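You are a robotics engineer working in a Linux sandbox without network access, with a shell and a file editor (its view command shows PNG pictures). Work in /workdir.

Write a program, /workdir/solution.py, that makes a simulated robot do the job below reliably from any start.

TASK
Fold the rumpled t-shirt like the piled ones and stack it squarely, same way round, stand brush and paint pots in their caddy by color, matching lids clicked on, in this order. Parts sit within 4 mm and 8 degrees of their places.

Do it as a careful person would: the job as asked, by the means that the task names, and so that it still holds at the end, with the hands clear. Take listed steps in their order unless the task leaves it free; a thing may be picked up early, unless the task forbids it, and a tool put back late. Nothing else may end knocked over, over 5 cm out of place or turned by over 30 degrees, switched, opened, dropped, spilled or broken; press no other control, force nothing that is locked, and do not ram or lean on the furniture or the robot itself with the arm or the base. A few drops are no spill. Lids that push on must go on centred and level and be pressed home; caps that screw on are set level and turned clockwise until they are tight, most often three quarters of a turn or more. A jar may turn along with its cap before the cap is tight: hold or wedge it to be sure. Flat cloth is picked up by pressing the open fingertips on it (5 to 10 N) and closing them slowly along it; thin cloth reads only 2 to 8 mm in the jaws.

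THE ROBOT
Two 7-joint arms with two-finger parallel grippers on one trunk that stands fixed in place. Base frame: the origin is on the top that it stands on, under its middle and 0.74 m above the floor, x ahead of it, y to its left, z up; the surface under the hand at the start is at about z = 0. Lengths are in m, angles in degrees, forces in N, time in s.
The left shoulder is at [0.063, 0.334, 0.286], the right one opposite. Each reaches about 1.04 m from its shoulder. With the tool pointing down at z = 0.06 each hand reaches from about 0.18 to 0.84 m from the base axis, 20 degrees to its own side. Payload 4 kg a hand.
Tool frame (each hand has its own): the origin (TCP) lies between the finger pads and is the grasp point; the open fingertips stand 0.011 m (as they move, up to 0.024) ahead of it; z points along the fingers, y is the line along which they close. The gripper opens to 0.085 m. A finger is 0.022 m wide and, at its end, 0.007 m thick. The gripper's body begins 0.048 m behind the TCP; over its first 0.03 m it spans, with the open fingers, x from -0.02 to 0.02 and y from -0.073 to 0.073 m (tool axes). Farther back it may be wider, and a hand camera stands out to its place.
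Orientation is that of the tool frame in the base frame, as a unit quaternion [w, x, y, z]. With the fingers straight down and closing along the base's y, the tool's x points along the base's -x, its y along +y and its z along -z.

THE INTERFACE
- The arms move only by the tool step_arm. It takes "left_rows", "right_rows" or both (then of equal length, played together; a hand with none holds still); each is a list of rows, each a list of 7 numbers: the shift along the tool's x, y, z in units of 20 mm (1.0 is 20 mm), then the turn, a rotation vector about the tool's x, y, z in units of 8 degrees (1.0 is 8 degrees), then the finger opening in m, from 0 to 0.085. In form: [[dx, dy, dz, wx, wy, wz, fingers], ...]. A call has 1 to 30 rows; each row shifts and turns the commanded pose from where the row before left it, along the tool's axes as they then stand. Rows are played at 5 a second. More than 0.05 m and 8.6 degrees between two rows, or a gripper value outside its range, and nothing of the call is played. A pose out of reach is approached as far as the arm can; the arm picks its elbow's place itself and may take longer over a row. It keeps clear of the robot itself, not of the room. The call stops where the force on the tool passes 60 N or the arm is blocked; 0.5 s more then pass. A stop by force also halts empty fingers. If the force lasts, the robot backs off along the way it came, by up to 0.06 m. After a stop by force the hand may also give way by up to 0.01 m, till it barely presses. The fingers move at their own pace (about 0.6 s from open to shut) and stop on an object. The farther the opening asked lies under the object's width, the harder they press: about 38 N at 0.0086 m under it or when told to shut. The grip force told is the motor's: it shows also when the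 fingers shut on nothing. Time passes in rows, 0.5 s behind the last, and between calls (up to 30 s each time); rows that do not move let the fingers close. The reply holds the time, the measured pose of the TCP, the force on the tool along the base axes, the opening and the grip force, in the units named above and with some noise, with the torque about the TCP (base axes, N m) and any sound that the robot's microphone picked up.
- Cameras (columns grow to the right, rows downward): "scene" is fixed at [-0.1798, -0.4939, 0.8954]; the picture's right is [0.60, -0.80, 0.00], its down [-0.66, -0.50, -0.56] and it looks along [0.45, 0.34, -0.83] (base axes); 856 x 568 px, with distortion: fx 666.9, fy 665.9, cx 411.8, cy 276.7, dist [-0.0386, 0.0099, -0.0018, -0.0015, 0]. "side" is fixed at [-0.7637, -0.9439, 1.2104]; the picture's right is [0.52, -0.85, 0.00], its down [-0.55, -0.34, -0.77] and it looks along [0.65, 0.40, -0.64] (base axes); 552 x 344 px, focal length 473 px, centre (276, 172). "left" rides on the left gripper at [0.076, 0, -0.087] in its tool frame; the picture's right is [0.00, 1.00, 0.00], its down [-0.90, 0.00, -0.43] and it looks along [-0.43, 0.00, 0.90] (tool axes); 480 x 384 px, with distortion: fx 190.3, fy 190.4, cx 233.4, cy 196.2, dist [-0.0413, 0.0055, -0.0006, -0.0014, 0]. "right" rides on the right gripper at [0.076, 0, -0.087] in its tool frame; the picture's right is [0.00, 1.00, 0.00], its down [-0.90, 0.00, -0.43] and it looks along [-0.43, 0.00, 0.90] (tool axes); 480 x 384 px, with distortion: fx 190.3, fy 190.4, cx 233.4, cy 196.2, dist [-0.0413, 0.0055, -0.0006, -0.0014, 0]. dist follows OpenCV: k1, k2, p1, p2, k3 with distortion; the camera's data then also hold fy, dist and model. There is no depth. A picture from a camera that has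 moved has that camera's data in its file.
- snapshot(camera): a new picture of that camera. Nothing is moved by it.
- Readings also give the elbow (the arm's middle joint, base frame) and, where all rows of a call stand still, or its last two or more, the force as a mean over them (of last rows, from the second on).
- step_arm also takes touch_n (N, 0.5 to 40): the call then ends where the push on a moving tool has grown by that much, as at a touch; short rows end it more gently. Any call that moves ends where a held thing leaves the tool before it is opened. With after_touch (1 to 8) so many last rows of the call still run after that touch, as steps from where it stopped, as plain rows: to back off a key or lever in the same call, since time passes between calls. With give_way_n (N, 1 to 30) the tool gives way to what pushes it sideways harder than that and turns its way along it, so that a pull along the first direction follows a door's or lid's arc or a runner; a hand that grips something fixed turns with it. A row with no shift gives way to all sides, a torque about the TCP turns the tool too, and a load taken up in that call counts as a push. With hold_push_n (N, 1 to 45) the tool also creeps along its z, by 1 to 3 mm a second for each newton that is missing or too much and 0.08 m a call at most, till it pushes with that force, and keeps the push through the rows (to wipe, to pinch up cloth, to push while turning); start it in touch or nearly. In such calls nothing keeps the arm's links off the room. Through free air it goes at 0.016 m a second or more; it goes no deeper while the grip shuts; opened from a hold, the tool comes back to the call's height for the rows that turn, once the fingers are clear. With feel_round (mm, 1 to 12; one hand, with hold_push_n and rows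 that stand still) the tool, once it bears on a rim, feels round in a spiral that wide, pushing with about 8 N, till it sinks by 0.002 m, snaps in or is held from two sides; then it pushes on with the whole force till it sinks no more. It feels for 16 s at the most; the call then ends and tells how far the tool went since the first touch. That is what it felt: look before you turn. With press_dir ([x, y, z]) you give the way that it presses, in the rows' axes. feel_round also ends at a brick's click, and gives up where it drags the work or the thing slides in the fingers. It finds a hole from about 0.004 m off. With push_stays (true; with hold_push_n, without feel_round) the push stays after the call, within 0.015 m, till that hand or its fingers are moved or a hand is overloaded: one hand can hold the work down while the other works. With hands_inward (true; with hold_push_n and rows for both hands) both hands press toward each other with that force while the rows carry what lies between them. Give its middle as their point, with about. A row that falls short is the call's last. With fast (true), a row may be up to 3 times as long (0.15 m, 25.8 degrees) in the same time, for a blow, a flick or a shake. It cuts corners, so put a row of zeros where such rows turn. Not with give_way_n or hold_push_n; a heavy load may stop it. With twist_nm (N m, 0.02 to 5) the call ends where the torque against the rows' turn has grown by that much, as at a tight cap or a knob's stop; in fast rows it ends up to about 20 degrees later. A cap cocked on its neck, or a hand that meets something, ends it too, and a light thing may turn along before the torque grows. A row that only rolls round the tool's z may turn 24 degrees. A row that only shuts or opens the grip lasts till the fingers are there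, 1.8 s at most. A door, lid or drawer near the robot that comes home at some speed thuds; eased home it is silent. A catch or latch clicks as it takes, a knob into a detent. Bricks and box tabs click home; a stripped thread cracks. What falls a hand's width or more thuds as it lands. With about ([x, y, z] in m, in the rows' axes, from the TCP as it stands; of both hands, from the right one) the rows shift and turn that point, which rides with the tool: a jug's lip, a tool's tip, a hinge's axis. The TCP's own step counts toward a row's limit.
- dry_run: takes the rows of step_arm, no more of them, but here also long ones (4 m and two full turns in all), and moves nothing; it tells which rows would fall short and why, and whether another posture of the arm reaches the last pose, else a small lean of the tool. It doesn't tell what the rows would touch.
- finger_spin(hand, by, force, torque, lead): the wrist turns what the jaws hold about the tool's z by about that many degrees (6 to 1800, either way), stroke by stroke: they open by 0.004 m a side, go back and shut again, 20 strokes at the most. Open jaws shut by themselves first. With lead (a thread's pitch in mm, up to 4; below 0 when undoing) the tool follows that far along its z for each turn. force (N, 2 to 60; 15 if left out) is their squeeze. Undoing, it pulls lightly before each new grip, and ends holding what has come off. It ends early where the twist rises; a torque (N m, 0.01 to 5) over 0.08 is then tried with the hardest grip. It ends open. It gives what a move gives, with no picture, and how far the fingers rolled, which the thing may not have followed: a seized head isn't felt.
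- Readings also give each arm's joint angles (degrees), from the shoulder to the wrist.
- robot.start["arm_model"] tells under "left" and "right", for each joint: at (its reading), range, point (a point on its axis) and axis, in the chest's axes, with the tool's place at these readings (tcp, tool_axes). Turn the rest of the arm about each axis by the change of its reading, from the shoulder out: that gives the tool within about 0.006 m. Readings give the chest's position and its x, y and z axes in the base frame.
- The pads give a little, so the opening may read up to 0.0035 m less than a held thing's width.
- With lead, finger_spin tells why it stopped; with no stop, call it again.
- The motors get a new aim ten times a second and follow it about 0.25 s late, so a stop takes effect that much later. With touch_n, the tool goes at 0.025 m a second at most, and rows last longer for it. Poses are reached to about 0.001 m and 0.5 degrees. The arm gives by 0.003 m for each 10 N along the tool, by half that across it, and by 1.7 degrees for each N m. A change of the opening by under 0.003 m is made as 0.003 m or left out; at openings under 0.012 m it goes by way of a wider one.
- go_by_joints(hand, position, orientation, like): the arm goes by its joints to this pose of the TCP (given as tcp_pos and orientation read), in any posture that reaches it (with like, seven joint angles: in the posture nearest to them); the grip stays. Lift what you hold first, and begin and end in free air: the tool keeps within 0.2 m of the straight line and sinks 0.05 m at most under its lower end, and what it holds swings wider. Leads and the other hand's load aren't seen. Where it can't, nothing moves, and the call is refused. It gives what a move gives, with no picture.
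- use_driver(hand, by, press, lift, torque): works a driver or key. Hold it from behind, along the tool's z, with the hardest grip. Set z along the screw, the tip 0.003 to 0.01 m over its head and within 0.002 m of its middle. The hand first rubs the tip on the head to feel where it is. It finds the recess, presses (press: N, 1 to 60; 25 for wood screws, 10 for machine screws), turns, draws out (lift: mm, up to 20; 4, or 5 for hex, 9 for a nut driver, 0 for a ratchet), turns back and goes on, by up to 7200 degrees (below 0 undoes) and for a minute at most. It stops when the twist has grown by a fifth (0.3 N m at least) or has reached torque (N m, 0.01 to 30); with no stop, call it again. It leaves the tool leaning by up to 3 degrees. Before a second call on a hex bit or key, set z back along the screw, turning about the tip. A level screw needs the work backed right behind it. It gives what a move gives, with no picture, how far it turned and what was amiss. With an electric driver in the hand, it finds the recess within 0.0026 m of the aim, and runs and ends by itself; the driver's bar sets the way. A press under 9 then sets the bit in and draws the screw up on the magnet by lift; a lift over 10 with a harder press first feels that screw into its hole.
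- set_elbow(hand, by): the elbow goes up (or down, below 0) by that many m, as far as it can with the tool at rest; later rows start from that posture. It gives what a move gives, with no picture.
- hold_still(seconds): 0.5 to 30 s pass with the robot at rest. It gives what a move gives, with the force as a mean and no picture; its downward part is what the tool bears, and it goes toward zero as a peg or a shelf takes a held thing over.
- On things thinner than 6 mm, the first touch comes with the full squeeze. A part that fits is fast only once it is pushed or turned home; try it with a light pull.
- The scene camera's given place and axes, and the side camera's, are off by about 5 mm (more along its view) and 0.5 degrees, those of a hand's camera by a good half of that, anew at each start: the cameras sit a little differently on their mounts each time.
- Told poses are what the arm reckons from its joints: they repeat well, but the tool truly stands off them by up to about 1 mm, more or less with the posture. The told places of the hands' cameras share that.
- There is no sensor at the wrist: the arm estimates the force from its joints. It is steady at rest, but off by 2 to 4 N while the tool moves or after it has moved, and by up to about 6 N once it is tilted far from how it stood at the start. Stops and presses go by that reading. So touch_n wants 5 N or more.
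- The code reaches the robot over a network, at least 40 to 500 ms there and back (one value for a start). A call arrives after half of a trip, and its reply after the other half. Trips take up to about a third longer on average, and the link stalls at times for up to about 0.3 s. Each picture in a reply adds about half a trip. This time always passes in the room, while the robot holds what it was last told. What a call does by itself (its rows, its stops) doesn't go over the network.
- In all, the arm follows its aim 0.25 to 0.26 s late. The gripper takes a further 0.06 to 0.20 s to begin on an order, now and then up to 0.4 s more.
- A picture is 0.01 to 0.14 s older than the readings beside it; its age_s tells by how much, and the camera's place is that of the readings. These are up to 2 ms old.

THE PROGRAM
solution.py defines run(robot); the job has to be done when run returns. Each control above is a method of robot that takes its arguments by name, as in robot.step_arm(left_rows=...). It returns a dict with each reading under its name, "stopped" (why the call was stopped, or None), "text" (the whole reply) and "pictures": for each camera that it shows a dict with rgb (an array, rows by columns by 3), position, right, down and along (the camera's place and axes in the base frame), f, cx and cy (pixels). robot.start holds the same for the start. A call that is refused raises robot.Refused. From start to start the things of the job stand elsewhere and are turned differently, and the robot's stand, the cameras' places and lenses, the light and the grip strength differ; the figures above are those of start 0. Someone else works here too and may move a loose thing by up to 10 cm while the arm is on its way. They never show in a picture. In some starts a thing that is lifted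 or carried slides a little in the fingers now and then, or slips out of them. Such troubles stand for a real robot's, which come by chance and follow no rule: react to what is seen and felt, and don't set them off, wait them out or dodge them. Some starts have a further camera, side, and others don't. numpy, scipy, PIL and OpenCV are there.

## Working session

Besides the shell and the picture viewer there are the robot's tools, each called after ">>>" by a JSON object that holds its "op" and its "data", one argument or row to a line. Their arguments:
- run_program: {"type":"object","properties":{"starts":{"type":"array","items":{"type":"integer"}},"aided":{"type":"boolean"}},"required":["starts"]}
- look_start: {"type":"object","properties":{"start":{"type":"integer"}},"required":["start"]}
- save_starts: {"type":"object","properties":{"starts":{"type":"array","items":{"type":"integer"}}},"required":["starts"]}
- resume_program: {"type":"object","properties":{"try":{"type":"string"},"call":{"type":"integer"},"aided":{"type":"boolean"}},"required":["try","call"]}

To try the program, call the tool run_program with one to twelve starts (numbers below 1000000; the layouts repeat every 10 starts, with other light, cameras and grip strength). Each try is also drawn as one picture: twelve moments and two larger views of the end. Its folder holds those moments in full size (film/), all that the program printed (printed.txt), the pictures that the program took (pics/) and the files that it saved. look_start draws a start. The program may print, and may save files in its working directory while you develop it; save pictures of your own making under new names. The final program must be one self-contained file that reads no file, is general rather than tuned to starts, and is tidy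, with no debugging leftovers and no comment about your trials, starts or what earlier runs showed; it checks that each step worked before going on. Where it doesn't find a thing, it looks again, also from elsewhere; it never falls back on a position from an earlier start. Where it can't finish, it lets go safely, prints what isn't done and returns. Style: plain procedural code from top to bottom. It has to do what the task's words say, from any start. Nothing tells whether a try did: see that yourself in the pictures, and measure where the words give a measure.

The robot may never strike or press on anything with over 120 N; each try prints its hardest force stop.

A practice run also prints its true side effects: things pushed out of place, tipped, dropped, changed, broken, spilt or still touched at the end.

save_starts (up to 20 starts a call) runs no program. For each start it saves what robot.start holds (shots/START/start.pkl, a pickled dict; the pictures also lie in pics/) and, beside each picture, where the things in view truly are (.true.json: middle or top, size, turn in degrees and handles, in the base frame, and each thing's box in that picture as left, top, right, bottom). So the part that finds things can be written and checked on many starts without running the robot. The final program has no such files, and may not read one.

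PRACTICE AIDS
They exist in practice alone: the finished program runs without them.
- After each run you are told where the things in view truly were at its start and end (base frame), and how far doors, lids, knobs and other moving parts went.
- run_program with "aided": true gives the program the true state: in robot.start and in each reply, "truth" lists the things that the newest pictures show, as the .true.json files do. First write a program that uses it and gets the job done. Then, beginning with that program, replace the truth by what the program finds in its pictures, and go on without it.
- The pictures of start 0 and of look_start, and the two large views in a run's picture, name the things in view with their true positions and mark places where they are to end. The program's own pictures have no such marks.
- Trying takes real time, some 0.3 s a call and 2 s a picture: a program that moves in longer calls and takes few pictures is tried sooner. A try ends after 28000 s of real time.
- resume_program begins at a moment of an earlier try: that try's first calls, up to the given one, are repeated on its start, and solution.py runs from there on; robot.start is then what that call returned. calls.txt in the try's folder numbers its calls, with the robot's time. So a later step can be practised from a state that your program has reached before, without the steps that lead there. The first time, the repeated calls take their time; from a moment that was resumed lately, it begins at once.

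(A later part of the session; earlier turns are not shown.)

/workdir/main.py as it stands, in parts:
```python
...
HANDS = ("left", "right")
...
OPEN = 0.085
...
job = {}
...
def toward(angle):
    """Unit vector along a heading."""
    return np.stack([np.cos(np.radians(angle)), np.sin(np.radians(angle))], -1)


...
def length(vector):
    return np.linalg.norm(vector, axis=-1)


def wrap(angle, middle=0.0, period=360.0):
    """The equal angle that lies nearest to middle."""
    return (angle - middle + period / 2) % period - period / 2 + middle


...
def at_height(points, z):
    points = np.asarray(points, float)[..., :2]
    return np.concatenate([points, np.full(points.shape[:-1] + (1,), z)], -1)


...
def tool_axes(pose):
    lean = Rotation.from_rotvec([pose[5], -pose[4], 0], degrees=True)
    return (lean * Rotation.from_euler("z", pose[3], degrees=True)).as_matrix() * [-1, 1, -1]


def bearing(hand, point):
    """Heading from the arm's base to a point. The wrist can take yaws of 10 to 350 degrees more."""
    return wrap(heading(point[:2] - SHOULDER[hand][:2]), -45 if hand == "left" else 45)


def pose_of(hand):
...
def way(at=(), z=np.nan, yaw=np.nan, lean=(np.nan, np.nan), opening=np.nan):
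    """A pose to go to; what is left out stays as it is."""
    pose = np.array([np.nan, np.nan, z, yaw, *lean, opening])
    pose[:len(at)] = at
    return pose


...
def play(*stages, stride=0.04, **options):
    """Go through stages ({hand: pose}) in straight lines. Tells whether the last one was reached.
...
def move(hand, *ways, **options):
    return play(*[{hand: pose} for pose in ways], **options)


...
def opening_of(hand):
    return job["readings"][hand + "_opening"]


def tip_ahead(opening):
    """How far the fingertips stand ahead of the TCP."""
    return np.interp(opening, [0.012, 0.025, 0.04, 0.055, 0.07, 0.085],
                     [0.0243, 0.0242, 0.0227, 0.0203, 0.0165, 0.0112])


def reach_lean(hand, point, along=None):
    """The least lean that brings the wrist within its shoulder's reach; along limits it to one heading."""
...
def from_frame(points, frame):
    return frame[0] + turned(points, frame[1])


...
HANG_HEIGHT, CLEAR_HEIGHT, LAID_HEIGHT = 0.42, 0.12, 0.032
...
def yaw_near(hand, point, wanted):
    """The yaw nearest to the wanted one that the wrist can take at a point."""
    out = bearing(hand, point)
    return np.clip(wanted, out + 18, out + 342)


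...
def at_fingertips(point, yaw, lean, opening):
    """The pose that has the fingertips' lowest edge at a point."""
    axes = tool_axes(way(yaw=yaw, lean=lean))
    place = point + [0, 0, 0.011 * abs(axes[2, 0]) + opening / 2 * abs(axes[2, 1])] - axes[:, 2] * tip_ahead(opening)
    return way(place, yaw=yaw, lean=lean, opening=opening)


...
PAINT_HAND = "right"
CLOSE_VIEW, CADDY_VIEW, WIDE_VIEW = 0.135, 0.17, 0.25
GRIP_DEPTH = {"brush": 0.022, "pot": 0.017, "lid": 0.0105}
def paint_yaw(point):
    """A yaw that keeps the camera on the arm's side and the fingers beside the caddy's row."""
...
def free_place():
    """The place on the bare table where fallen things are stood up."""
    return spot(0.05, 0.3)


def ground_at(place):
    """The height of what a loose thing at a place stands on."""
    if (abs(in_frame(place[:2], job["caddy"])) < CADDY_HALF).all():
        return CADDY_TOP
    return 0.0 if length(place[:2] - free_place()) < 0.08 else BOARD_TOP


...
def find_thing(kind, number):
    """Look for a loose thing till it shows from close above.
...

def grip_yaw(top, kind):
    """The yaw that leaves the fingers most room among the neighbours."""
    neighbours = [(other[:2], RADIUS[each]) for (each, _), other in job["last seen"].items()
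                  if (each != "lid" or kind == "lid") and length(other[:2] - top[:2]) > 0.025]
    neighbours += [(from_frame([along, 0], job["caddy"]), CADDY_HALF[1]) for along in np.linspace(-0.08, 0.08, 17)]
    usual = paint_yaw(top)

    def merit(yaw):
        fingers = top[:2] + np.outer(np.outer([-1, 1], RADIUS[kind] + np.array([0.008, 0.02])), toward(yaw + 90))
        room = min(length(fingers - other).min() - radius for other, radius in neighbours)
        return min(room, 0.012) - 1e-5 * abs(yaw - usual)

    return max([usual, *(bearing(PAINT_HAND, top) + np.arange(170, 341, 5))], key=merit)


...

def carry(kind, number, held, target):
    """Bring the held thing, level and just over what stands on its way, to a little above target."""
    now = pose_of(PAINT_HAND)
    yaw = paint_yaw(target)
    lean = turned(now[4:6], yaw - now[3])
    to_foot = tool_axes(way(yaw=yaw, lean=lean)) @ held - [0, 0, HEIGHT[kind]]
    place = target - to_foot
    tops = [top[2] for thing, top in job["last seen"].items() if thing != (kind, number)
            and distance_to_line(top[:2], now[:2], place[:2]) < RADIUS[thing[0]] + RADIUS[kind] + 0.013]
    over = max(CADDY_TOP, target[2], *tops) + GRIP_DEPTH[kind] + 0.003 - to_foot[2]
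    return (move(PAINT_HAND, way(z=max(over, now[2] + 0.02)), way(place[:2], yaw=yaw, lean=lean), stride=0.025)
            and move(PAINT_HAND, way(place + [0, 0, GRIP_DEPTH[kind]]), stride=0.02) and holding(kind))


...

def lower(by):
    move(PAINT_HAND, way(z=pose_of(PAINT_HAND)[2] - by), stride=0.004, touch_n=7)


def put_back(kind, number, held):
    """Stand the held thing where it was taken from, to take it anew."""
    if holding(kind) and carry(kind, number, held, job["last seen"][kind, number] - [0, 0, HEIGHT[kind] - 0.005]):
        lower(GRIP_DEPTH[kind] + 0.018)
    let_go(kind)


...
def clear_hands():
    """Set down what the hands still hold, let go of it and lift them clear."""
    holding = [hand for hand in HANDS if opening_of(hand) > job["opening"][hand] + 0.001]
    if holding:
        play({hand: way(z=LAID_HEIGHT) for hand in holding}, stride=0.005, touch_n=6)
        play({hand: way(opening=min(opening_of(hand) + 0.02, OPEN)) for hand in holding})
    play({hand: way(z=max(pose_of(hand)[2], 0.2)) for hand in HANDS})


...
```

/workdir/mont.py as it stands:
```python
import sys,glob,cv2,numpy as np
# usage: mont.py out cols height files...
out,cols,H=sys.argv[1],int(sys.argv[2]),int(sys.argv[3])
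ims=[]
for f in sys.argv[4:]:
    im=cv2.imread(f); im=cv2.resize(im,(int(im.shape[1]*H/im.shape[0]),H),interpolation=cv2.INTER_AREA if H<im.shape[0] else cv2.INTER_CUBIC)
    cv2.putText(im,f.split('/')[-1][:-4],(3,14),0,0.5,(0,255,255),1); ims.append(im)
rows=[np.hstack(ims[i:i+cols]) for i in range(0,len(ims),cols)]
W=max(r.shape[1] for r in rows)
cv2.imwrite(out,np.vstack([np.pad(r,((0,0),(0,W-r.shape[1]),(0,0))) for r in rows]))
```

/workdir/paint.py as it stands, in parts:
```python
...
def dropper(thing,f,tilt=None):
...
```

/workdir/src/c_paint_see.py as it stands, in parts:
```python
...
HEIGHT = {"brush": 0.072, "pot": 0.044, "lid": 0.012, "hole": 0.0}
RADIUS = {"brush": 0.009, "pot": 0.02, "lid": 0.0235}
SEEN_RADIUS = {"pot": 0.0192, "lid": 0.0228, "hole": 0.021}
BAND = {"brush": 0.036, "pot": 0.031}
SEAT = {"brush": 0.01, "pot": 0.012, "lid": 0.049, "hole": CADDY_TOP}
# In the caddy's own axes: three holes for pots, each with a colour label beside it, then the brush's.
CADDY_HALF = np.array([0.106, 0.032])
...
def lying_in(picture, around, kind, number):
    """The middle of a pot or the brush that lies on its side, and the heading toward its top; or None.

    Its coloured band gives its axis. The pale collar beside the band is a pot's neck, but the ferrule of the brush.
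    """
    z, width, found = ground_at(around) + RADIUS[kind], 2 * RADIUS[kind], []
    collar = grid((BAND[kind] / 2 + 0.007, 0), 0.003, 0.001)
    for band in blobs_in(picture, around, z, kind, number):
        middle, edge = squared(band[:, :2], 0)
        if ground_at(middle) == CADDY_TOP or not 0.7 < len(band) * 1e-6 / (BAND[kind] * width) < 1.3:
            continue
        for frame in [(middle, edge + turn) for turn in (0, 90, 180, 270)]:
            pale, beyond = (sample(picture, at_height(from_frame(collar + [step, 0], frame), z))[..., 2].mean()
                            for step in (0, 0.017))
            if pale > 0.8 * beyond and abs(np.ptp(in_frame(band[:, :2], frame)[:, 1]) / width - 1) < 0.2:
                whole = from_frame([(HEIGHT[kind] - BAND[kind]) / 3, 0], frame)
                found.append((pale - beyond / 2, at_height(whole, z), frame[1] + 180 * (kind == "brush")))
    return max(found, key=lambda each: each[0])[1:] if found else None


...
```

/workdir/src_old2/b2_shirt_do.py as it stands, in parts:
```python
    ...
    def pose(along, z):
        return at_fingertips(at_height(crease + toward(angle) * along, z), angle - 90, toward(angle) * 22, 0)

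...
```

>>> {"op": "run_program", "data": {
  "starts": [155,164,165,166,167,168,169,170]
}}

```text
start 155: the program ran to its end; ended at 175 s after 113 calls; force stops 0; side effects: none; picture: runs/053_start155/film.png
truly, at the start (base frame, m): purple t-shirt middle [0.14, -0.099, 0.032], its own corners (two of the hem, then the upper outer ends) [[0.094, -0.18, 0.004], [0.162, -0.13, 0.001], [0.242, -0.096, 0.003], [0.052, -0.063, 0.009]], the middle of its top edge [0.165, -0.012, 0.01], 22% lying open; orange paint pot middle [0.364, -0.435, 0.028], turned -45.0 degrees; black paint pot middle [0.415, -0.486, 0.028], turned -45.0 degrees; green paint pot middle [0.313, -0.384, 0.028], turned -45.0 degrees; stencil brush middle [0.272, -0.527, 0.042], turned -45.0 degrees; orange pot lid middle [0.37, -0.537, 0.012], turned -45.0 degrees; black pot lid middle [0.262, -0.429, 0.012], turned -45.0 degrees; green pot lid middle [0.316, -0.483, 0.012], turned -45.0 degrees; paint board middle [0.357, -0.442, 0.003], turned -45.0 degrees; paint caddy middle [0.428, -0.371, 0.018], turned -45.0 degrees
truly, at the end (base frame, m): purple t-shirt middle [0.14, -0.099, 0.032], its own corners (two of the hem, then the upper outer ends) [[0.094, -0.18, 0.004], [0.162, -0.13, 0.001], [0.242, -0.096, 0.003], [0.052, -0.063, 0.009]], the middle of its top edge [0.165, -0.012, 0.01], 22% lying open; orange paint pot middle [0.38, -0.311, 0.034], turned -45.0 degrees; black paint pot middle [0.42, -0.351, 0.034], turned -44.0 degrees; green paint pot middle [0.459, -0.39, 0.034], turned 45.0 degrees; stencil brush middle [0.495, -0.427, 0.046], turned -38.0 degrees; orange pot lid middle [0.37, -0.537, 0.012], turned -45.0 degrees; black pot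 lid middle [0.262, -0.429, 0.012], turned -45.0 degrees; green pot lid middle [0.316, -0.483, 0.012], turned -45.0 degrees; paint caddy middle [0.429, -0.37, 0.018], turned -45.0 degrees; paint board middle [0.357, -0.442, 0.003], turned -45.0 degrees; orange napkin middle [0.737, -0.148, 0.014], its own corners [[0.801, -0.157, 0.001], [0.782, -0.065, 0.004], [0.633, -0.167, 0.001], [0.773, -0.258, 0.001]], 34% lying open; folded purple t-shirt middle [-0.093, 0.192, 0.03], turned -69.0 degrees

start 164: the program ran to its end; ended at 199 s after 139 calls; force stops 0; side effects: none; picture: runs/053_start164/film.png
truly, at the start (base frame, m): purple t-shirt middle [0.14, -0.169, 0.032], its own corners (two of the hem, then the upper outer ends) [[0.094, -0.251, 0.004], [0.162, -0.201, 0.001], [0.242, -0.167, 0.003], [0.052, -0.134, 0.009]], the middle of its top edge [0.165, -0.082, 0.01], 22% lying open; orange paint pot middle [0.364, -0.506, 0.028], turned -45.0 degrees; black paint pot middle [0.415, -0.556, 0.028], turned -45.0 degrees; green paint pot middle [0.313, -0.455, 0.028], turned -45.0 degrees; stencil brush middle [0.272, -0.598, 0.042], turned -45.0 degrees; orange pot lid middle [0.37, -0.607, 0.012], turned -45.0 degrees; black pot lid middle [0.262, -0.5, 0.012], turned -45.0 degrees; green pot lid middle [0.316, -0.554, 0.012], turned -45.0 degrees; paint board middle [0.357, -0.513, 0.003], turned -45.0 degrees; paint caddy middle [0.428, -0.442, 0.018], turned -45.0 degrees
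truly, at the end (base frame, m): purple t-shirt middle [0.14, -0.169, 0.032], its own corners (two of the hem, then the upper outer ends) [[0.094, -0.251, 0.004], [0.162, -0.201, 0.001], [0.242, -0.167, 0.003], [0.052, -0.134, 0.009]], the middle of its top edge [0.165, -0.082, 0.01], 22% lying open; orange paint pot middle [0.379, -0.384, 0.034], turned -46.0 degrees; black paint pot middle [0.419, -0.423, 0.034], turned -45.0 degrees; green paint pot middle [0.438, -0.527, 0.026], turned 46.0 degrees; stencil brush middle [0.494, -0.498, 0.046], turned -38.0 degrees; orange pot lid middle [0.37, -0.607, 0.012], turned -45.0 degrees; black pot lid middle [0.262, -0.5, 0.012], turned -45.0 degrees; green pot lid middle [0.316, -0.554, 0.012], turned -45.0 degrees; paint caddy middle [0.428, -0.442, 0.018], turned -45.0 degrees; paint board middle [0.357, -0.513, 0.003], turned -45.0 degrees; folded purple t-shirt middle [-0.064, 0.188, 0.03], turned -52.0 degrees; folded purple t-shirt middle [-0.063, 0.194, 0.01], turned -54.0 degrees
Stopped: a pot does not go into its hole. Not done: stand the brush and the pots in the caddy; click the lids on.

start 165: the program ran to its end; ended at 197 s after 113 calls; force stops 0; side effects: none; picture: runs/053_start165/film.png
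truly, at the start (base frame, m): purple t-shirt middle [0.14, -0.099, 0.032], its own corners (two of the hem, then the upper outer ends) [[0.094, -0.18, 0.004], [0.162, -0.13, 0.001], [0.242, -0.096, 0.003], [0.052, -0.063, 0.009]], the middle of its top edge [0.165, -0.012, 0.01], 22% lying open; orange paint pot middle [0.364, -0.435, 0.028], turned -45.0 degrees; black paint pot middle [0.415, -0.486, 0.028], turned -45.0 degrees; green paint pot middle [0.313, -0.384, 0.028], turned -45.0 degrees; stencil brush middle [0.272, -0.527, 0.042], turned -45.0 degrees; orange pot lid middle [0.37, -0.537, 0.012], turned -45.0 degrees; black pot lid middle [0.262, -0.429, 0.012], turned -45.0 degrees; green pot lid middle [0.316, -0.483, 0.012], turned -45.0 degrees; paint caddy middle [0.428, -0.371, 0.018], turned -45.0 degrees; paint board middle [0.357, -0.442, 0.003], turned -45.0 degrees
truly, at the end (base frame, m): purple t-shirt middle [0.14, -0.099, 0.032], its own corners (two of the hem, then the upper outer ends) [[0.094, -0.18, 0.004], [0.162, -0.13, 0.001], [0.242, -0.096, 0.003], [0.052, -0.063, 0.009]], the middle of its top edge [0.165, -0.012, 0.01], 22% lying open; orange paint pot middle [0.379, -0.312, 0.034], turned -66.0 degrees; black paint pot middle [0.418, -0.351, 0.034], turned -45.0 degrees; green paint pot middle [0.458, -0.392, 0.034], turned -45.0 degrees; stencil brush middle [0.492, -0.427, 0.046], turned -34.0 degrees; orange pot lid middle [0.37, -0.537, 0.012], turned -45.0 degrees; black pot lid middle [0.262, -0.429, 0.012], turned -45.0 degrees; green pot lid middle [0.316, -0.483, 0.012], turned -45.0 degrees; paint caddy middle [0.428, -0.37, 0.018], turned -45.0 degrees; paint board middle [0.357, -0.442, 0.003], turned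 -45.0 degrees; orange napkin middle [0.737, -0.148, 0.014], its own corners [[0.801, -0.157, 0.001], [0.782, -0.065, 0.004], [0.633, -0.167, 0.001], [0.773, -0.258, 0.001]], 34% lying open; folded purple t-shirt middle [-0.093, 0.192, 0.03], turned -69.0 degrees

start 166: the program ran to its end; ended at 168 s after 129 calls; force stops 0; side effects: none; picture: runs/053_start166/film.png
truly, at the start (base frame, m): purple t-shirt middle [0.175, -0.134, 0.032], its own corners (two of the hem, then the upper outer ends) [[0.129, -0.216, 0.004], [0.197, -0.165, 0.001], [0.278, -0.132, 0.003], [0.088, -0.099, 0.009]], the middle of its top edge [0.2, -0.047, 0.01], 22% lying open; orange paint pot middle [0.4, -0.47, 0.028], turned -45.0 degrees; black paint pot middle [0.45, -0.521, 0.028], turned -45.0 degrees; green paint pot middle [0.349, -0.419, 0.028], turned -45.0 degrees; stencil brush middle [0.308, -0.562, 0.042], turned -45.0 degrees; orange pot lid middle [0.405, -0.572, 0.012], turned -45.0 degrees; black pot lid middle [0.298, -0.465, 0.012], turned -45.0 degrees; green pot lid middle [0.351, -0.518, 0.012], turned -45.0 degrees; paint board middle [0.392, -0.477, 0.003], turned -45.0 degrees; paint caddy middle [0.463, -0.407, 0.018], turned -45.0 degrees
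truly, at the end (base frame, m): purple t-shirt middle [0.175, -0.134, 0.032], its own corners (two of the hem, then the upper outer ends) [[0.129, -0.216, 0.004], [0.197, -0.165, 0.001], [0.278, -0.132, 0.003], [0.088, -0.099, 0.009]], the middle of its top edge [0.2, -0.047, 0.01], 22% lying open; orange paint pot middle [0.415, -0.348, 0.034], turned -47.0 degrees; black paint pot middle [0.386, -0.446, 0.026], turned 136.0 degrees; green paint pot middle [0.349, -0.42, 0.028], turned -45.0 degrees; stencil brush middle [0.527, -0.463, 0.046], turned -41.0 degrees; orange pot lid middle [0.405, -0.572, 0.012], turned -45.0 degrees; black pot lid middle [0.298, -0.465, 0.012], turned -45.0 degrees; green pot lid middle [0.351, -0.518, 0.012], turned -45.0 degrees; paint caddy middle [0.463, -0.407, 0.018], turned -45.0 degrees; paint board middle [0.392, -0.477, 0.003], turned -45.0 degrees
Stopped: a pot does not go into its hole. Not done: stand the brush and the pots in the caddy; click the lids on.

start 167: the program ran to its end; ended at 140 s after 96 calls; force stops 0; side effects: none; picture: runs/053_start167/film.png
truly, at the start (base frame, m): purple t-shirt middle [0.069, -0.169, 0.032], its own corners (two of the hem, then the upper outer ends) [[0.023, -0.251, 0.004], [0.091, -0.201, 0.001], [0.172, -0.167, 0.003], [-0.018, -0.134, 0.009]], the middle of its top edge [0.094, -0.082, 0.01], 22% lying open; orange paint pot middle [0.293, -0.506, 0.028], turned -45.0 degrees; black paint pot middle [0.344, -0.556, 0.028], turned -45.0 degrees; green paint pot middle [0.243, -0.455, 0.028], turned -45.0 degrees; stencil brush middle [0.202, -0.598, 0.042], turned -45.0 degrees; orange pot lid middle [0.299, -0.607, 0.012], turned -45.0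 degrees; black pot lid middle [0.192, -0.5, 0.012], turned -45.0 degrees; green pot lid middle [0.245, -0.554, 0.012], turned -45.0 degrees
truly, at the end (base frame, m): purple t-shirt middle [0.069, -0.169, 0.032], its own corners (two of the hem, then the upper outer ends) [[0.023, -0.251, 0.004], [0.091, -0.201, 0.001], [0.172, -0.167, 0.003], [-0.018, -0.134, 0.009]], the middle of its top edge [0.094, -0.082, 0.01], 22% lying open; orange paint pot middle [0.31, -0.384, 0.034], turned -45.0 degrees; black paint pot middle [0.349, -0.424, 0.034], turned -45.0 degrees; green paint pot middle [0.388, -0.464, 0.034], turned -45.0 degrees; stencil brush middle [0.423, -0.499, 0.046], turned 1.0 degrees; orange pot lid middle [0.299, -0.607, 0.012], turned -45.0 degrees; black pot lid middle [0.192, -0.5, 0.012], turned -45.0 degrees; green pot lid middle [0.245, -0.554, 0.012], turned -45.0 degrees; paint caddy middle [0.358, -0.442, 0.018], turned -45.0 degrees; paint board middle [0.286, -0.513, 0.003], turned -45.0 degrees

start 168: the program ran to its end; ended at 216 s after 112 calls; force stops 1, the hardest at 60 N; side effects: none; picture: runs/053_start168/film.png
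truly, at the start (base frame, m): purple t-shirt middle [0.14, -0.099, 0.032], its own corners (two of the hem, then the upper outer ends) [[0.094, -0.18, 0.004], [0.162, -0.13, 0.001], [0.242, -0.096, 0.003], [0.052, -0.063, 0.009]], the middle of its top edge [0.165, -0.012, 0.01], 22% lying open; orange paint pot middle [0.364, -0.435, 0.028], turned -45.0 degrees; black paint pot middle [0.415, -0.486, 0.028], turned -45.0 degrees; green paint pot middle [0.313, -0.384, 0.028], turned -45.0 degrees; stencil brush middle [0.272, -0.527, 0.042], turned -45.0 degrees; orange pot lid middle [0.37, -0.537, 0.012], turned -45.0 degrees; black pot lid middle [0.262, -0.429, 0.012], turned -45.0 degrees; green pot lid middle [0.316, -0.483, 0.012], turned -45.0 degrees; paint board middle [0.357, -0.442, 0.003], turned -45.0 degrees; paint caddy middle [0.428, -0.371, 0.018], turned -45.0 degrees
truly, at the end (base frame, m): purple t-shirt middle [0.14, -0.099, 0.032], its own corners (two of the hem, then the upper outer ends) [[0.094, -0.18, 0.004], [0.162, -0.13, 0.001], [0.242, -0.096, 0.003], [0.052, -0.063, 0.009]], the middle of its top edge [0.165, -0.012, 0.01], 22% lying open; orange paint pot middle [0.357, -0.427, 0.026], turned 32.0 degrees; black paint pot middle [0.422, -0.489, 0.028], turned -39.0 degrees; green paint pot middle [0.313, -0.384, 0.028], turned -45.0 degrees; stencil brush middle [0.381, -0.473, 0.015], turned -43.0 degrees; orange pot lid middle [0.37, -0.537, 0.012], turned -45.0 degrees; black pot lid middle [0.262, -0.429, 0.012], turned -45.0 degrees; green pot lid middle [0.316, -0.483, 0.012], turned -45.0 degrees; paint caddy middle [0.428, -0.371, 0.018], turned -45.0 degrees; paint board middle [0.357, -0.442, 0.003], turned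 -45.0 degrees; orange napkin middle [0.737, -0.148, 0.014], its own corners [[0.801, -0.157, 0.001], [0.782, -0.065, 0.004], [0.633, -0.167, 0.001], [0.773, -0.258, 0.001]], 34% lying open
Stopped: a brush does not go into its hole. Not done: stand the brush and the pots in the caddy; click the lids on.

start 169: the program ran to its end; ended at 213 s after 153 calls; force stops 0; side effects: none; picture: runs/053_start169/film.png
truly, at the start (base frame, m): purple t-shirt middle [0.069, -0.169, 0.032], its own corners (two of the hem, then the upper outer ends) [[0.023, -0.251, 0.004], [0.091, -0.201, 0.001], [0.172, -0.167, 0.003], [-0.018, -0.134, 0.009]], the middle of its top edge [0.094, -0.082, 0.01], 22% lying open; orange paint pot middle [0.293, -0.506, 0.028], turned -45.0 degrees; black paint pot middle [0.344, -0.556, 0.028], turned -45.0 degrees; green paint pot middle [0.243, -0.455, 0.028], turned -45.0 degrees; stencil brush middle [0.202, -0.598, 0.042], turned -45.0 degrees; orange pot lid middle [0.299, -0.607, 0.012], turned -45.0 degrees; black pot lid middle [0.192, -0.5, 0.012], turned -45.0 degrees; green pot lid middle [0.245, -0.554, 0.012], turned -45.0 degrees; paint board middle [0.286, -0.513, 0.003], turned -45.0 degrees; orange napkin middle [0.666, -0.219, 0.014], its own corners [[0.731, -0.228, 0.001], [0.711, -0.136, 0.004], [0.562, -0.237, 0.001], [0.702, -0.329, 0.001]], 34% lying open
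truly, at the end (base frame, m): purple t-shirt middle [0.069, -0.169, 0.032], its own corners (two of the hem, then the upper outer ends) [[0.023, -0.251, 0.004], [0.091, -0.201, 0.001], [0.172, -0.167, 0.003], [-0.018, -0.134, 0.009]], the middle of its top edge [0.094, -0.082, 0.01], 22% lying open; orange paint pot middle [0.311, -0.384, 0.034], turned -45.0 degrees; black paint pot middle [0.349, -0.423, 0.034], turned -14.0 degrees; green paint pot middle [0.389, -0.463, 0.034], turned -45.0 degrees; stencil brush middle [0.423, -0.499, 0.046], turned -25.0 degrees; orange pot lid middle [0.311, -0.384, 0.055], turned -44.0 degrees; black pot lid middle [0.349, -0.423, 0.055], turned -36.0 degrees; green pot lid middle [0.389, -0.463, 0.055], turned -38.0 degrees; paint caddy middle [0.359, -0.442, 0.018], turned -45.0 degrees; paint board middle [0.287, -0.513, 0.003], turned -45.0 degrees

start 170: the program ran to its end; ended at 200 s after 139 calls; force stops 0; side effects: none; picture: runs/053_start170/film.png
truly, at the start (base frame, m): purple t-shirt middle [0.14, -0.099, 0.032], its own corners (two of the hem, then the upper outer ends) [[0.094, -0.18, 0.004], [0.162, -0.13, 0.001], [0.242, -0.096, 0.003], [0.052, -0.063, 0.009]], the middle of its top edge [0.165, -0.012, 0.01], 22% lying open; orange paint pot middle [0.364, -0.435, 0.028], turned -45.0 degrees; black paint pot middle [0.415, -0.486, 0.028], turned -45.0 degrees; green paint pot middle [0.313, -0.384, 0.028], turned -45.0 degrees; stencil brush middle [0.272, -0.527, 0.042], turned -45.0 degrees; orange pot lid middle [0.37, -0.537, 0.012], turned -45.0 degrees; black pot lid middle [0.262, -0.429, 0.012], turned -45.0 degrees; green pot lid middle [0.316, -0.483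, 0.012], turned -45.0 degrees; paint caddy middle [0.428, -0.371, 0.018], turned -45.0 degrees; paint board middle [0.357, -0.442, 0.003], turned -45.0 degrees
truly, at the end (base frame, m): purple t-shirt middle [0.14, -0.099, 0.032], its own corners (two of the hem, then the upper outer ends) [[0.094, -0.18, 0.004], [0.162, -0.13, 0.001], [0.242, -0.096, 0.003], [0.052, -0.063, 0.009]], the middle of its top edge [0.165, -0.012, 0.01], 22% lying open; orange paint pot middle [0.381, -0.313, 0.034], turned -41.0 degrees; black paint pot middle [0.42, -0.352, 0.034], turned -42.0 degrees; green paint pot middle [0.459, -0.391, 0.034], turned -45.0 degrees; stencil brush middle [0.494, -0.428, 0.046], turned -34.0 degrees; orange pot lid middle [0.381, -0.313, 0.055], turned -40.0 degrees; black pot lid middle [0.42, -0.352, 0.055], turned -40.0 degrees; green pot lid middle [0.459, -0.391, 0.055], turned -39.0 degrees; paint caddy middle [0.429, -0.371, 0.018], turned -45.0 degrees; paint board middle [0.358, -0.442, 0.003], turned -45.0 degrees; orange napkin middle [0.737, -0.148, 0.014], its own corners [[0.801, -0.157, 0.001], [0.782, -0.065, 0.004], [0.633, -0.167, 0.001], [0.773, -0.258, 0.001]], 34% lying open
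```

```bash
cd /workdir; f=""; for k in 164 166 168; do d=runs/053_start$k; n=$(grep -n DROPPED $d/log.txt | cut -d: -f1); c=$(head -$n $d/log.txt | grep -c "snap right"); f="$f $(ls $d/pics/*right.png | sed -n "$((c+2))p;$((c+4)),$((c+6))p")"; echo == $k;  tail -n +$n $d/log.txt | grep -E "^(DROPP|LYING|GRIP|STAND)|STOP" | cut -c1-200 | head -9; done; python mont.py v/a.png 4 340 $f
```

```text
== 164
DROPPED ('pot', 2) 0.45 [ 0.3793 -0.4586] goal [ 0.4584 -0.4633]
LYING_IN <pic> [ 0.3139 -0.4547  0.05  ] pot 2 -> ([ 0.3504 -0.4963  0.026 ], 225.0000)
LYING_IN <pic> [ 0.3504 -0.4963  0.026 ] pot 2 -> ([ 0.35   -0.4951  0.026 ], 225.0000)
GRIP pot [  0.35    -0.4951   0.0317 225.       0.       0.       0.04  ] 0.0450 -> False
STAND_UP pot [ 0.35   -0.4951  0.026 ] 225.0000 -> [ 0.35   -0.4951  0.026 ]
LYING_IN <pic> [ 0.35   -0.4951  0.026 ] pot 2 -> None
LYING_IN <pic> [ 0.3515 -0.5198] pot 2 -> ([ 0.4425 -0.5317  0.026 ], 135.0000)
LYING_IN <pic> [ 0.4425 -0.5317  0.026 ] pot 2 -> ([ 0.4392 -0.5289  0.026 ], 135.0000)
#99 t=126.2 rt=181 {'touch_n': 9} r[0.4407, -0.5291, 0.0555] F[1.0, -0.2, 0.3] o=0.0568/0.1 q3=7 ev=-0.10 STOP stopped in row 8 (right hand): touch 
== 166
DROPPED ('pot', 1) 0.55 [ 0.4525 -0.4478] goal [ 0.4537 -0.3879]
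LYING_IN <pic> [ 0.4511 -0.5216  0.05  ] pot 1 -> ([ 0.4253 -0.4774  0.026 ], 225.0000)
LYING_IN <pic> [ 0.4253 -0.4774  0.026 ] pot 1 -> ([ 0.4243 -0.4784  0.026 ], 225.0000)
GRIP pot [  0.4243  -0.4784   0.0317 225.       0.       0.       0.04  ] 0.0450 -> True
#71 t=98.2 rt=169  r[0.424, -0.4784, 0.1191] F[-0.1, 0.2, -1.0] o=0.0/34.0 q3=12 ev=-0.10 STOP stopped in row 5 (right hand): the held thing left the tool 
STAND_UP pot [ 0.4243 -0.4784  0.026 ] 225.0000 -> [ 0.4243 -0.4784  0.026 ]
LYING_IN <pic> [ 0.4243 -0.4784  0.026 ] pot 1 -> None
LYING_IN <pic> [ 0.3856 -0.484 ] pot 1 -> ([ 0.3845 -0.4458  0.026 ], 227.2906)
LYING_IN <pic> [ 0.3845 -0.4458  0.026 ] pot 1 -> ([ 0.3841 -0.4467  0.026 ], 225.0000)
== 168
DROPPED ('brush', 3) 0.25 [ 0.3266 -0.5026] goal [ 0.492  -0.4282]
LYING_IN <pic> [ 0.2724 -0.5282  0.078 ] brush 3 -> ([ 0.3872 -0.469   0.015 ], 405.0000)
LYING_IN <pic> [ 0.3872 -0.469   0.015 ] brush 3 -> ([ 0.385  -0.4713  0.015 ], 408.3664)
#40 t=73.8 rt=118 {'touch_n': 9} r[0.3851, -0.4711, 0.0519] F[0.0, -0.3, 4.8] o=0.0382/0.2 q3=51 ev=0.03 STOP stopped in row 4 (right hand): touch 
GRIP brush [ 0.385  -0.4713  0.0333 48.3664  0.      0.      0.018 ] 0.0230 -> False
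STAND_UP brush [ 0.385  -0.4713  0.015 ] 408.3664 -> [ 0.385  -0.4713  0.015 ]
LYING_IN <pic> [ 0.385  -0.4713  0.015 ] brush 3 -> ([ 0.3851 -0.4707  0.015 ], 408.3664)
#53 t=98.9 rt=149 {'touch_n': 9} r[0.3861, -0.4721, 0.0532] F[0.3, 1.1, 5.8] o=0.0374/1.4 q3=58 ev=0.06 STOP stopped in row 3 (right hand): touch 
GRIP brush [ 0.3851 -0.4707  0.0333 48.3664  0.      0.      0.018 ] 0.0230 -> False
```

View /workdir/v/a.png

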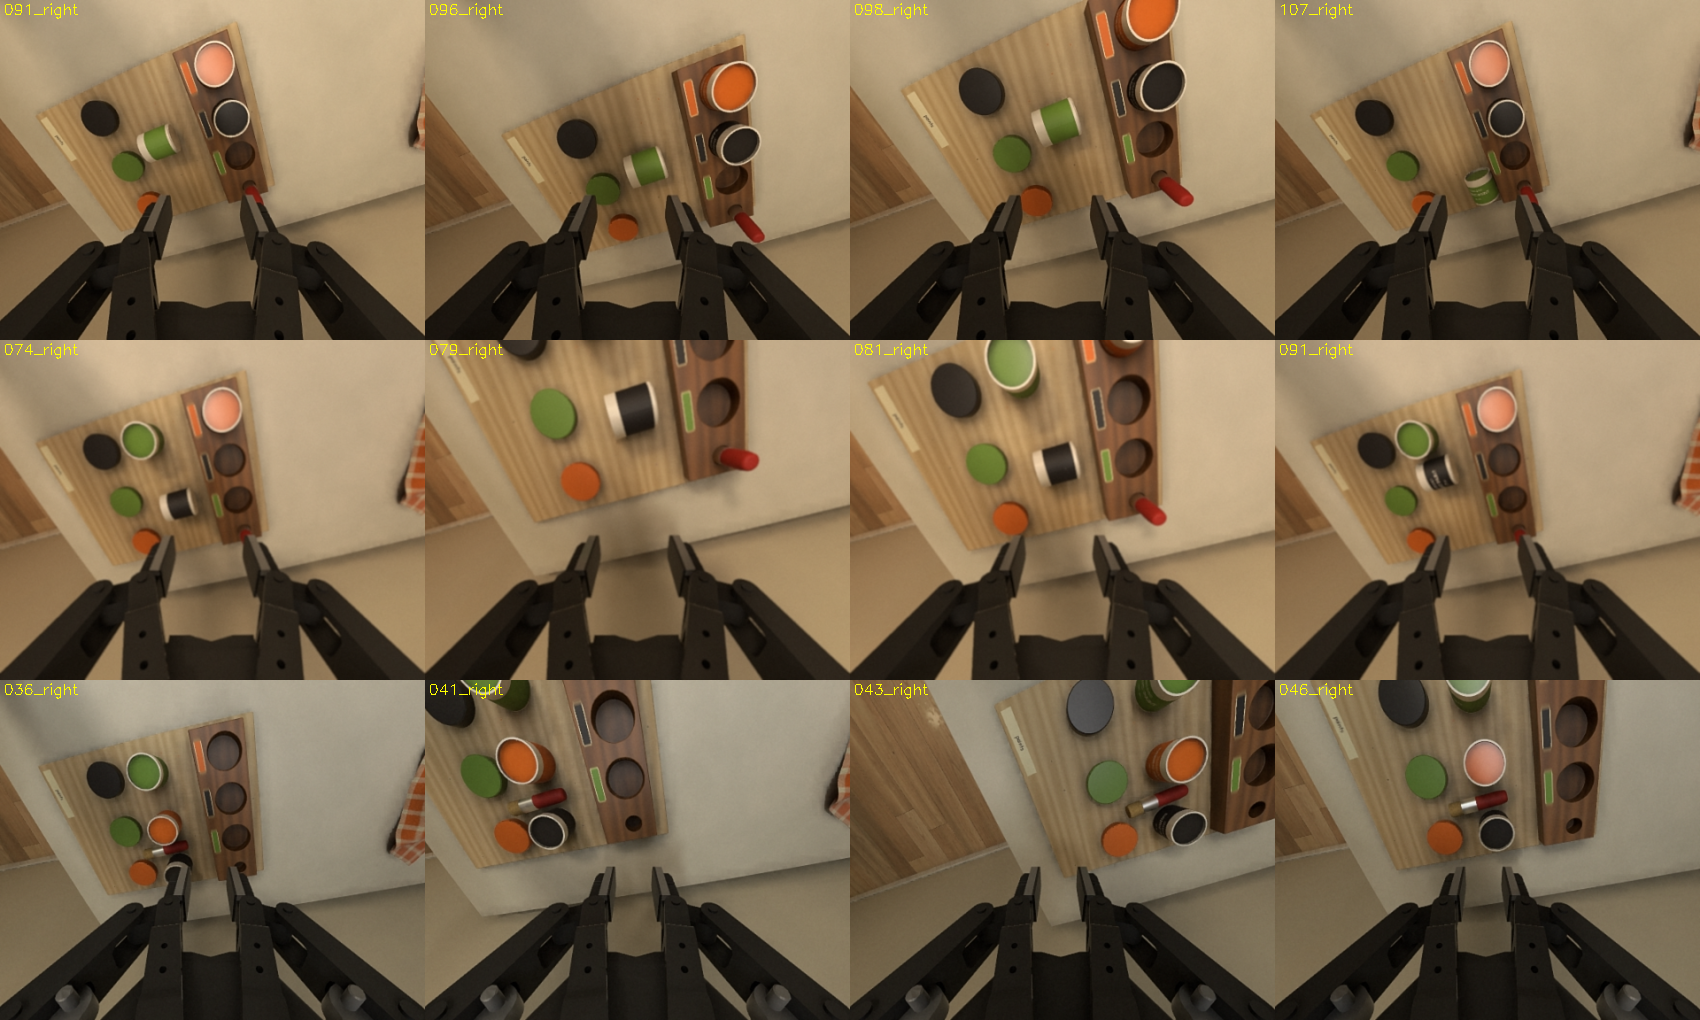

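```bash
cd /workdir; python - <<'E'
import re
p='src/c_paint_see.py'; s=open(p).read()
s=s.replace('''BAND = {"brush": 0.036, "pot": 0.031}
''','''BAND_LENGTH = {"brush": 0.036, "pot": 0.031}
BAND_TO_MIDDLE = {"brush": 0.017, "pot": 0.0045}
''')
s=s.replace('(HEIGHT[kind] - BAND[kind]) / 3','BAND_TO_MIDDLE[kind]').replace('BAND[kind]','BAND_LENGTH[kind]')
open(p,'w').write(s)

p='src/d_paint_do.py'; s=open(p).read()
old=s[s.index('def grip_yaw('):s.index('def carry(')]
new='''def finger_room(thing, middle, width, yaw, low):
    """The room that the open fingers have round a thing, up to what is enough. Lids only matter to a low grip."""
    neighbours = [(top[:2], RADIUS[other[0]]) for other, top in job["last seen"].items()
                  if other != thing and (low or other[0] != "lid")]
    neighbours += [(from_frame([along, 0], job["caddy"]), CADDY_HALF[1]) for along in np.linspace(-0.08, 0.08, 17)]
    fingers = middle[:2] + np.outer(np.outer([-1, 1], [width / 2 + 0.008, width / 2 + 0.02]), toward(yaw + 90))
    return min(0.012, *(length(fingers - other).min() - radius for other, radius in neighbours))


def holding():
    return abs(opening_of(PAINT_HAND) + 0.001 - job["gripped width"]) < 0.004


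def let_go():
    move(PAINT_HAND, way(opening=job["gripped width"] + 0.011))
    move(PAINT_HAND, way(z=max(pose_of(PAINT_HAND)[2] + 0.02, CLOSE_VIEW)))


def lower(by):
    move(PAINT_HAND, way(z=pose_of(PAINT_HAND)[2] - by), stride=0.004, touch_n=7)


def grip(width, pose, above):
    """Go down from so far above to a pose, and shut the fingers there. Tells whether they hold that width."""
    job["gripped width"] = width
    move(PAINT_HAND, way(pose[:2], yaw=pose[3], lean=pose[4:6], opening=min(width + 0.016, OPEN)), way(z=pose[2] + above))
    if not move(PAINT_HAND, way(pose[:3]), stride=0.005, touch_n=9):
        move(PAINT_HAND, way(z=CLOSE_VIEW))
        return False
    move(PAINT_HAND, way(pose[:3], opening=0))
    if holding():
        return True
    let_go()
    return False


def stand_up(kind, number, middle, angle):
    """Bring a lying thing to the free place, grip it aslant there and turn it upright. Returns where to look for it.

    With no room at its sides, it is taken by its ends and only brought there.
    """
    width, yaw = max([(2 * RADIUS[kind], angle), (HEIGHT[kind], angle + 90)],
                     key=lambda each: finger_room((kind, number), middle, *each, True))
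    yaw = yaw_near(PAINT_HAND, middle, wrap(yaw, bearing(PAINT_HAND, middle) + 180))
    place = free_place()
    free_yaw = bearing(PAINT_HAND, place) + 270

    def slanted(lean, z):
        return way(at_fingertips(at_height(place, z), free_yaw, lean * toward(free_yaw), width)[:6])

    if not grip(width, at_fingertips(at_height(middle, ground_at(middle) + 0.003), yaw, (0, 0), width), 0.05):
        return middle
    if not move(PAINT_HAND, way(z=CLOSE_VIEW), slanted(0, 0.11), slanted(0, 0.015), stride=0.025):
        let_go()
        return middle
    lower(0.017)
    if width < HEIGHT[kind]:
        move(PAINT_HAND, way(opening=width + 0.008))
        move(PAINT_HAND, *[slanted(lean, 0.003) for lean in range(0, -51, -10)])
        move(PAINT_HAND, way(opening=0))
        if holding() and move(PAINT_HAND, slanted(-50, 0.06), slanted(40, 0.06), slanted(40, HEIGHT[kind] / 2 + 0.005)):
            lower(0.025)
    let_go()
    move(PAINT_HAND, way(lean=(0, 0)))
    return at_height(place, HEIGHT[kind])


def take(kind, number):
    """Grip a loose thing by its top. Returns where its top is in the tool's axes, or None if that takes another try."""
    top, angle = find_thing(kind, number)
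    if angle is not None:
        job["last seen"][kind, number] = stand_up(kind, number, top, angle)
        return None
    width, usual = 2 * RADIUS[kind], paint_yaw(top)
    yaw = max([usual, *(bearing(PAINT_HAND, top) + np.arange(170, 341, 5))],
              key=lambda yaw: finger_room((kind, number), top, width, yaw, kind == "lid") - 1e-5 * abs(yaw - usual))
    lean = reach_lean(PAINT_HAND, top, yaw)
    axes = tool_axes(way(yaw=yaw, lean=lean))
    place = top - axes[:, 2] * tip_ahead(width) + [0, 0, 0.011 * abs(axes[2, 0]) - GRIP_DEPTH[kind]]
    if not grip(width, way(place, yaw=yaw, lean=lean), GRIP_DEPTH[kind] + 0.008):
        return None
    now = pose_of(PAINT_HAND)
    return (top - now[:3]) @ tool_axes(now) * [1, 0, 1]


'''
s=s.replace(old,new)
a=s.rindex('def lower(by):'); b=s.index('def put_back(')
s=s[:a]+s[b:]
s=re.sub(r'(holding|let_go)\((kind|"lid")\)',r'\1()',s)
open(p,'w').write(s)
p='src/z_run.py'; s=open(p).read()
s=s.replace('''    holding = [hand for hand in HANDS if opening_of(hand) > job["opening"][hand] + 0.001]
    if holding:
        play({hand: way(z=LAID_HEIGHT) for hand in holding}, stride=0.005, touch_n=6)
        play({hand: way(opening=min(opening_of(hand) + 0.02, OPEN)) for hand in holding})''','''    full = [hand for hand in HANDS if opening_of(hand) > job["opening"][hand] + 0.001]
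    if full:
        play({hand: way(z=LAID_HEIGHT) for hand in full}, stride=0.005, touch_n=6)
        play({hand: way(opening=min(opening_of(hand) + 0.02, OPEN)) for hand in full})''')
open(p,'w').write(s)
p='src/b2_shirt_do.py'; s=open(p).read()
s=re.sub(r'(?<![A-Za-z_"] )\bholding\b(?= =)|(?<=in )holding\b|(?<=if )holding\b','full',s)
open(p,'w').write(s)
E
./build.sh; grep -n "holding\|full" main.py; python -m pyflakes main.py 2>/dev/null; cat > solution.py <<'E'
exec(open('/workdir/paint.py').read())
def VARY(n):
    d={164:(('pot',2),0.45),166:(('pot',1),0.55),168:(('brush',3),0.25),161:(('brush',3),0.62),171:(('brush',3),0.3),172:(('pot',0),0.52)}[n]
    if d[0][0]!='lid': M.close_pots=lambda: None
    dropper(*d)
E
```

```text
54:    return np.concatenate([points, np.full(points.shape[:-1] + (1,), z)], -1)
533:    full = [hand for hand in HANDS if holds_cloth(hand) and pose_of(hand)[2] > CLEAR_HEIGHT][:1]
534:    others = [hand for hand in HANDS if hand not in full and job["opening"][hand] < OPEN]
537:    for hand in full:
779:    full = [hand for hand in HANDS if holds_cloth(hand)]
780:    if full:
781:        play({hand: way(z=CARRY_HEIGHT) for hand in full})
783:    if full:
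1167:def holding():
1188:    if holding():
1218:        if holding() and move(PAINT_HAND, slanted(-50, 0.06), slanted(40, 0.06), slanted(40, HEIGHT[kind] / 2 + 0.005)):
1254:            and move(PAINT_HAND, way(place + [0, 0, GRIP_DEPTH[kind]]), stride=0.02) and holding())
1271:    if holding() and carry(kind, number, held, job["last seen"][kind, number] - [0, 0, HEIGHT[kind] - 0.005]):
1344:                if holding() and foot_height("lid", held) > SEAT["lid"] - 0.001:
1346:                if holding() and not snapped() and foot_height("lid", held) > SEAT["lid"] + 0.002:
1373:    full = [hand for hand in HANDS if opening_of(hand) > job["opening"][hand] + 0.001]
1374:    if full:
1375:        play({hand: way(z=LAID_HEIGHT) for hand in full}, stride=0.005, touch_n=6)
1376:        play({hand: way(opening=min(opening_of(hand) + 0.02, OPEN)) for hand in full})
```

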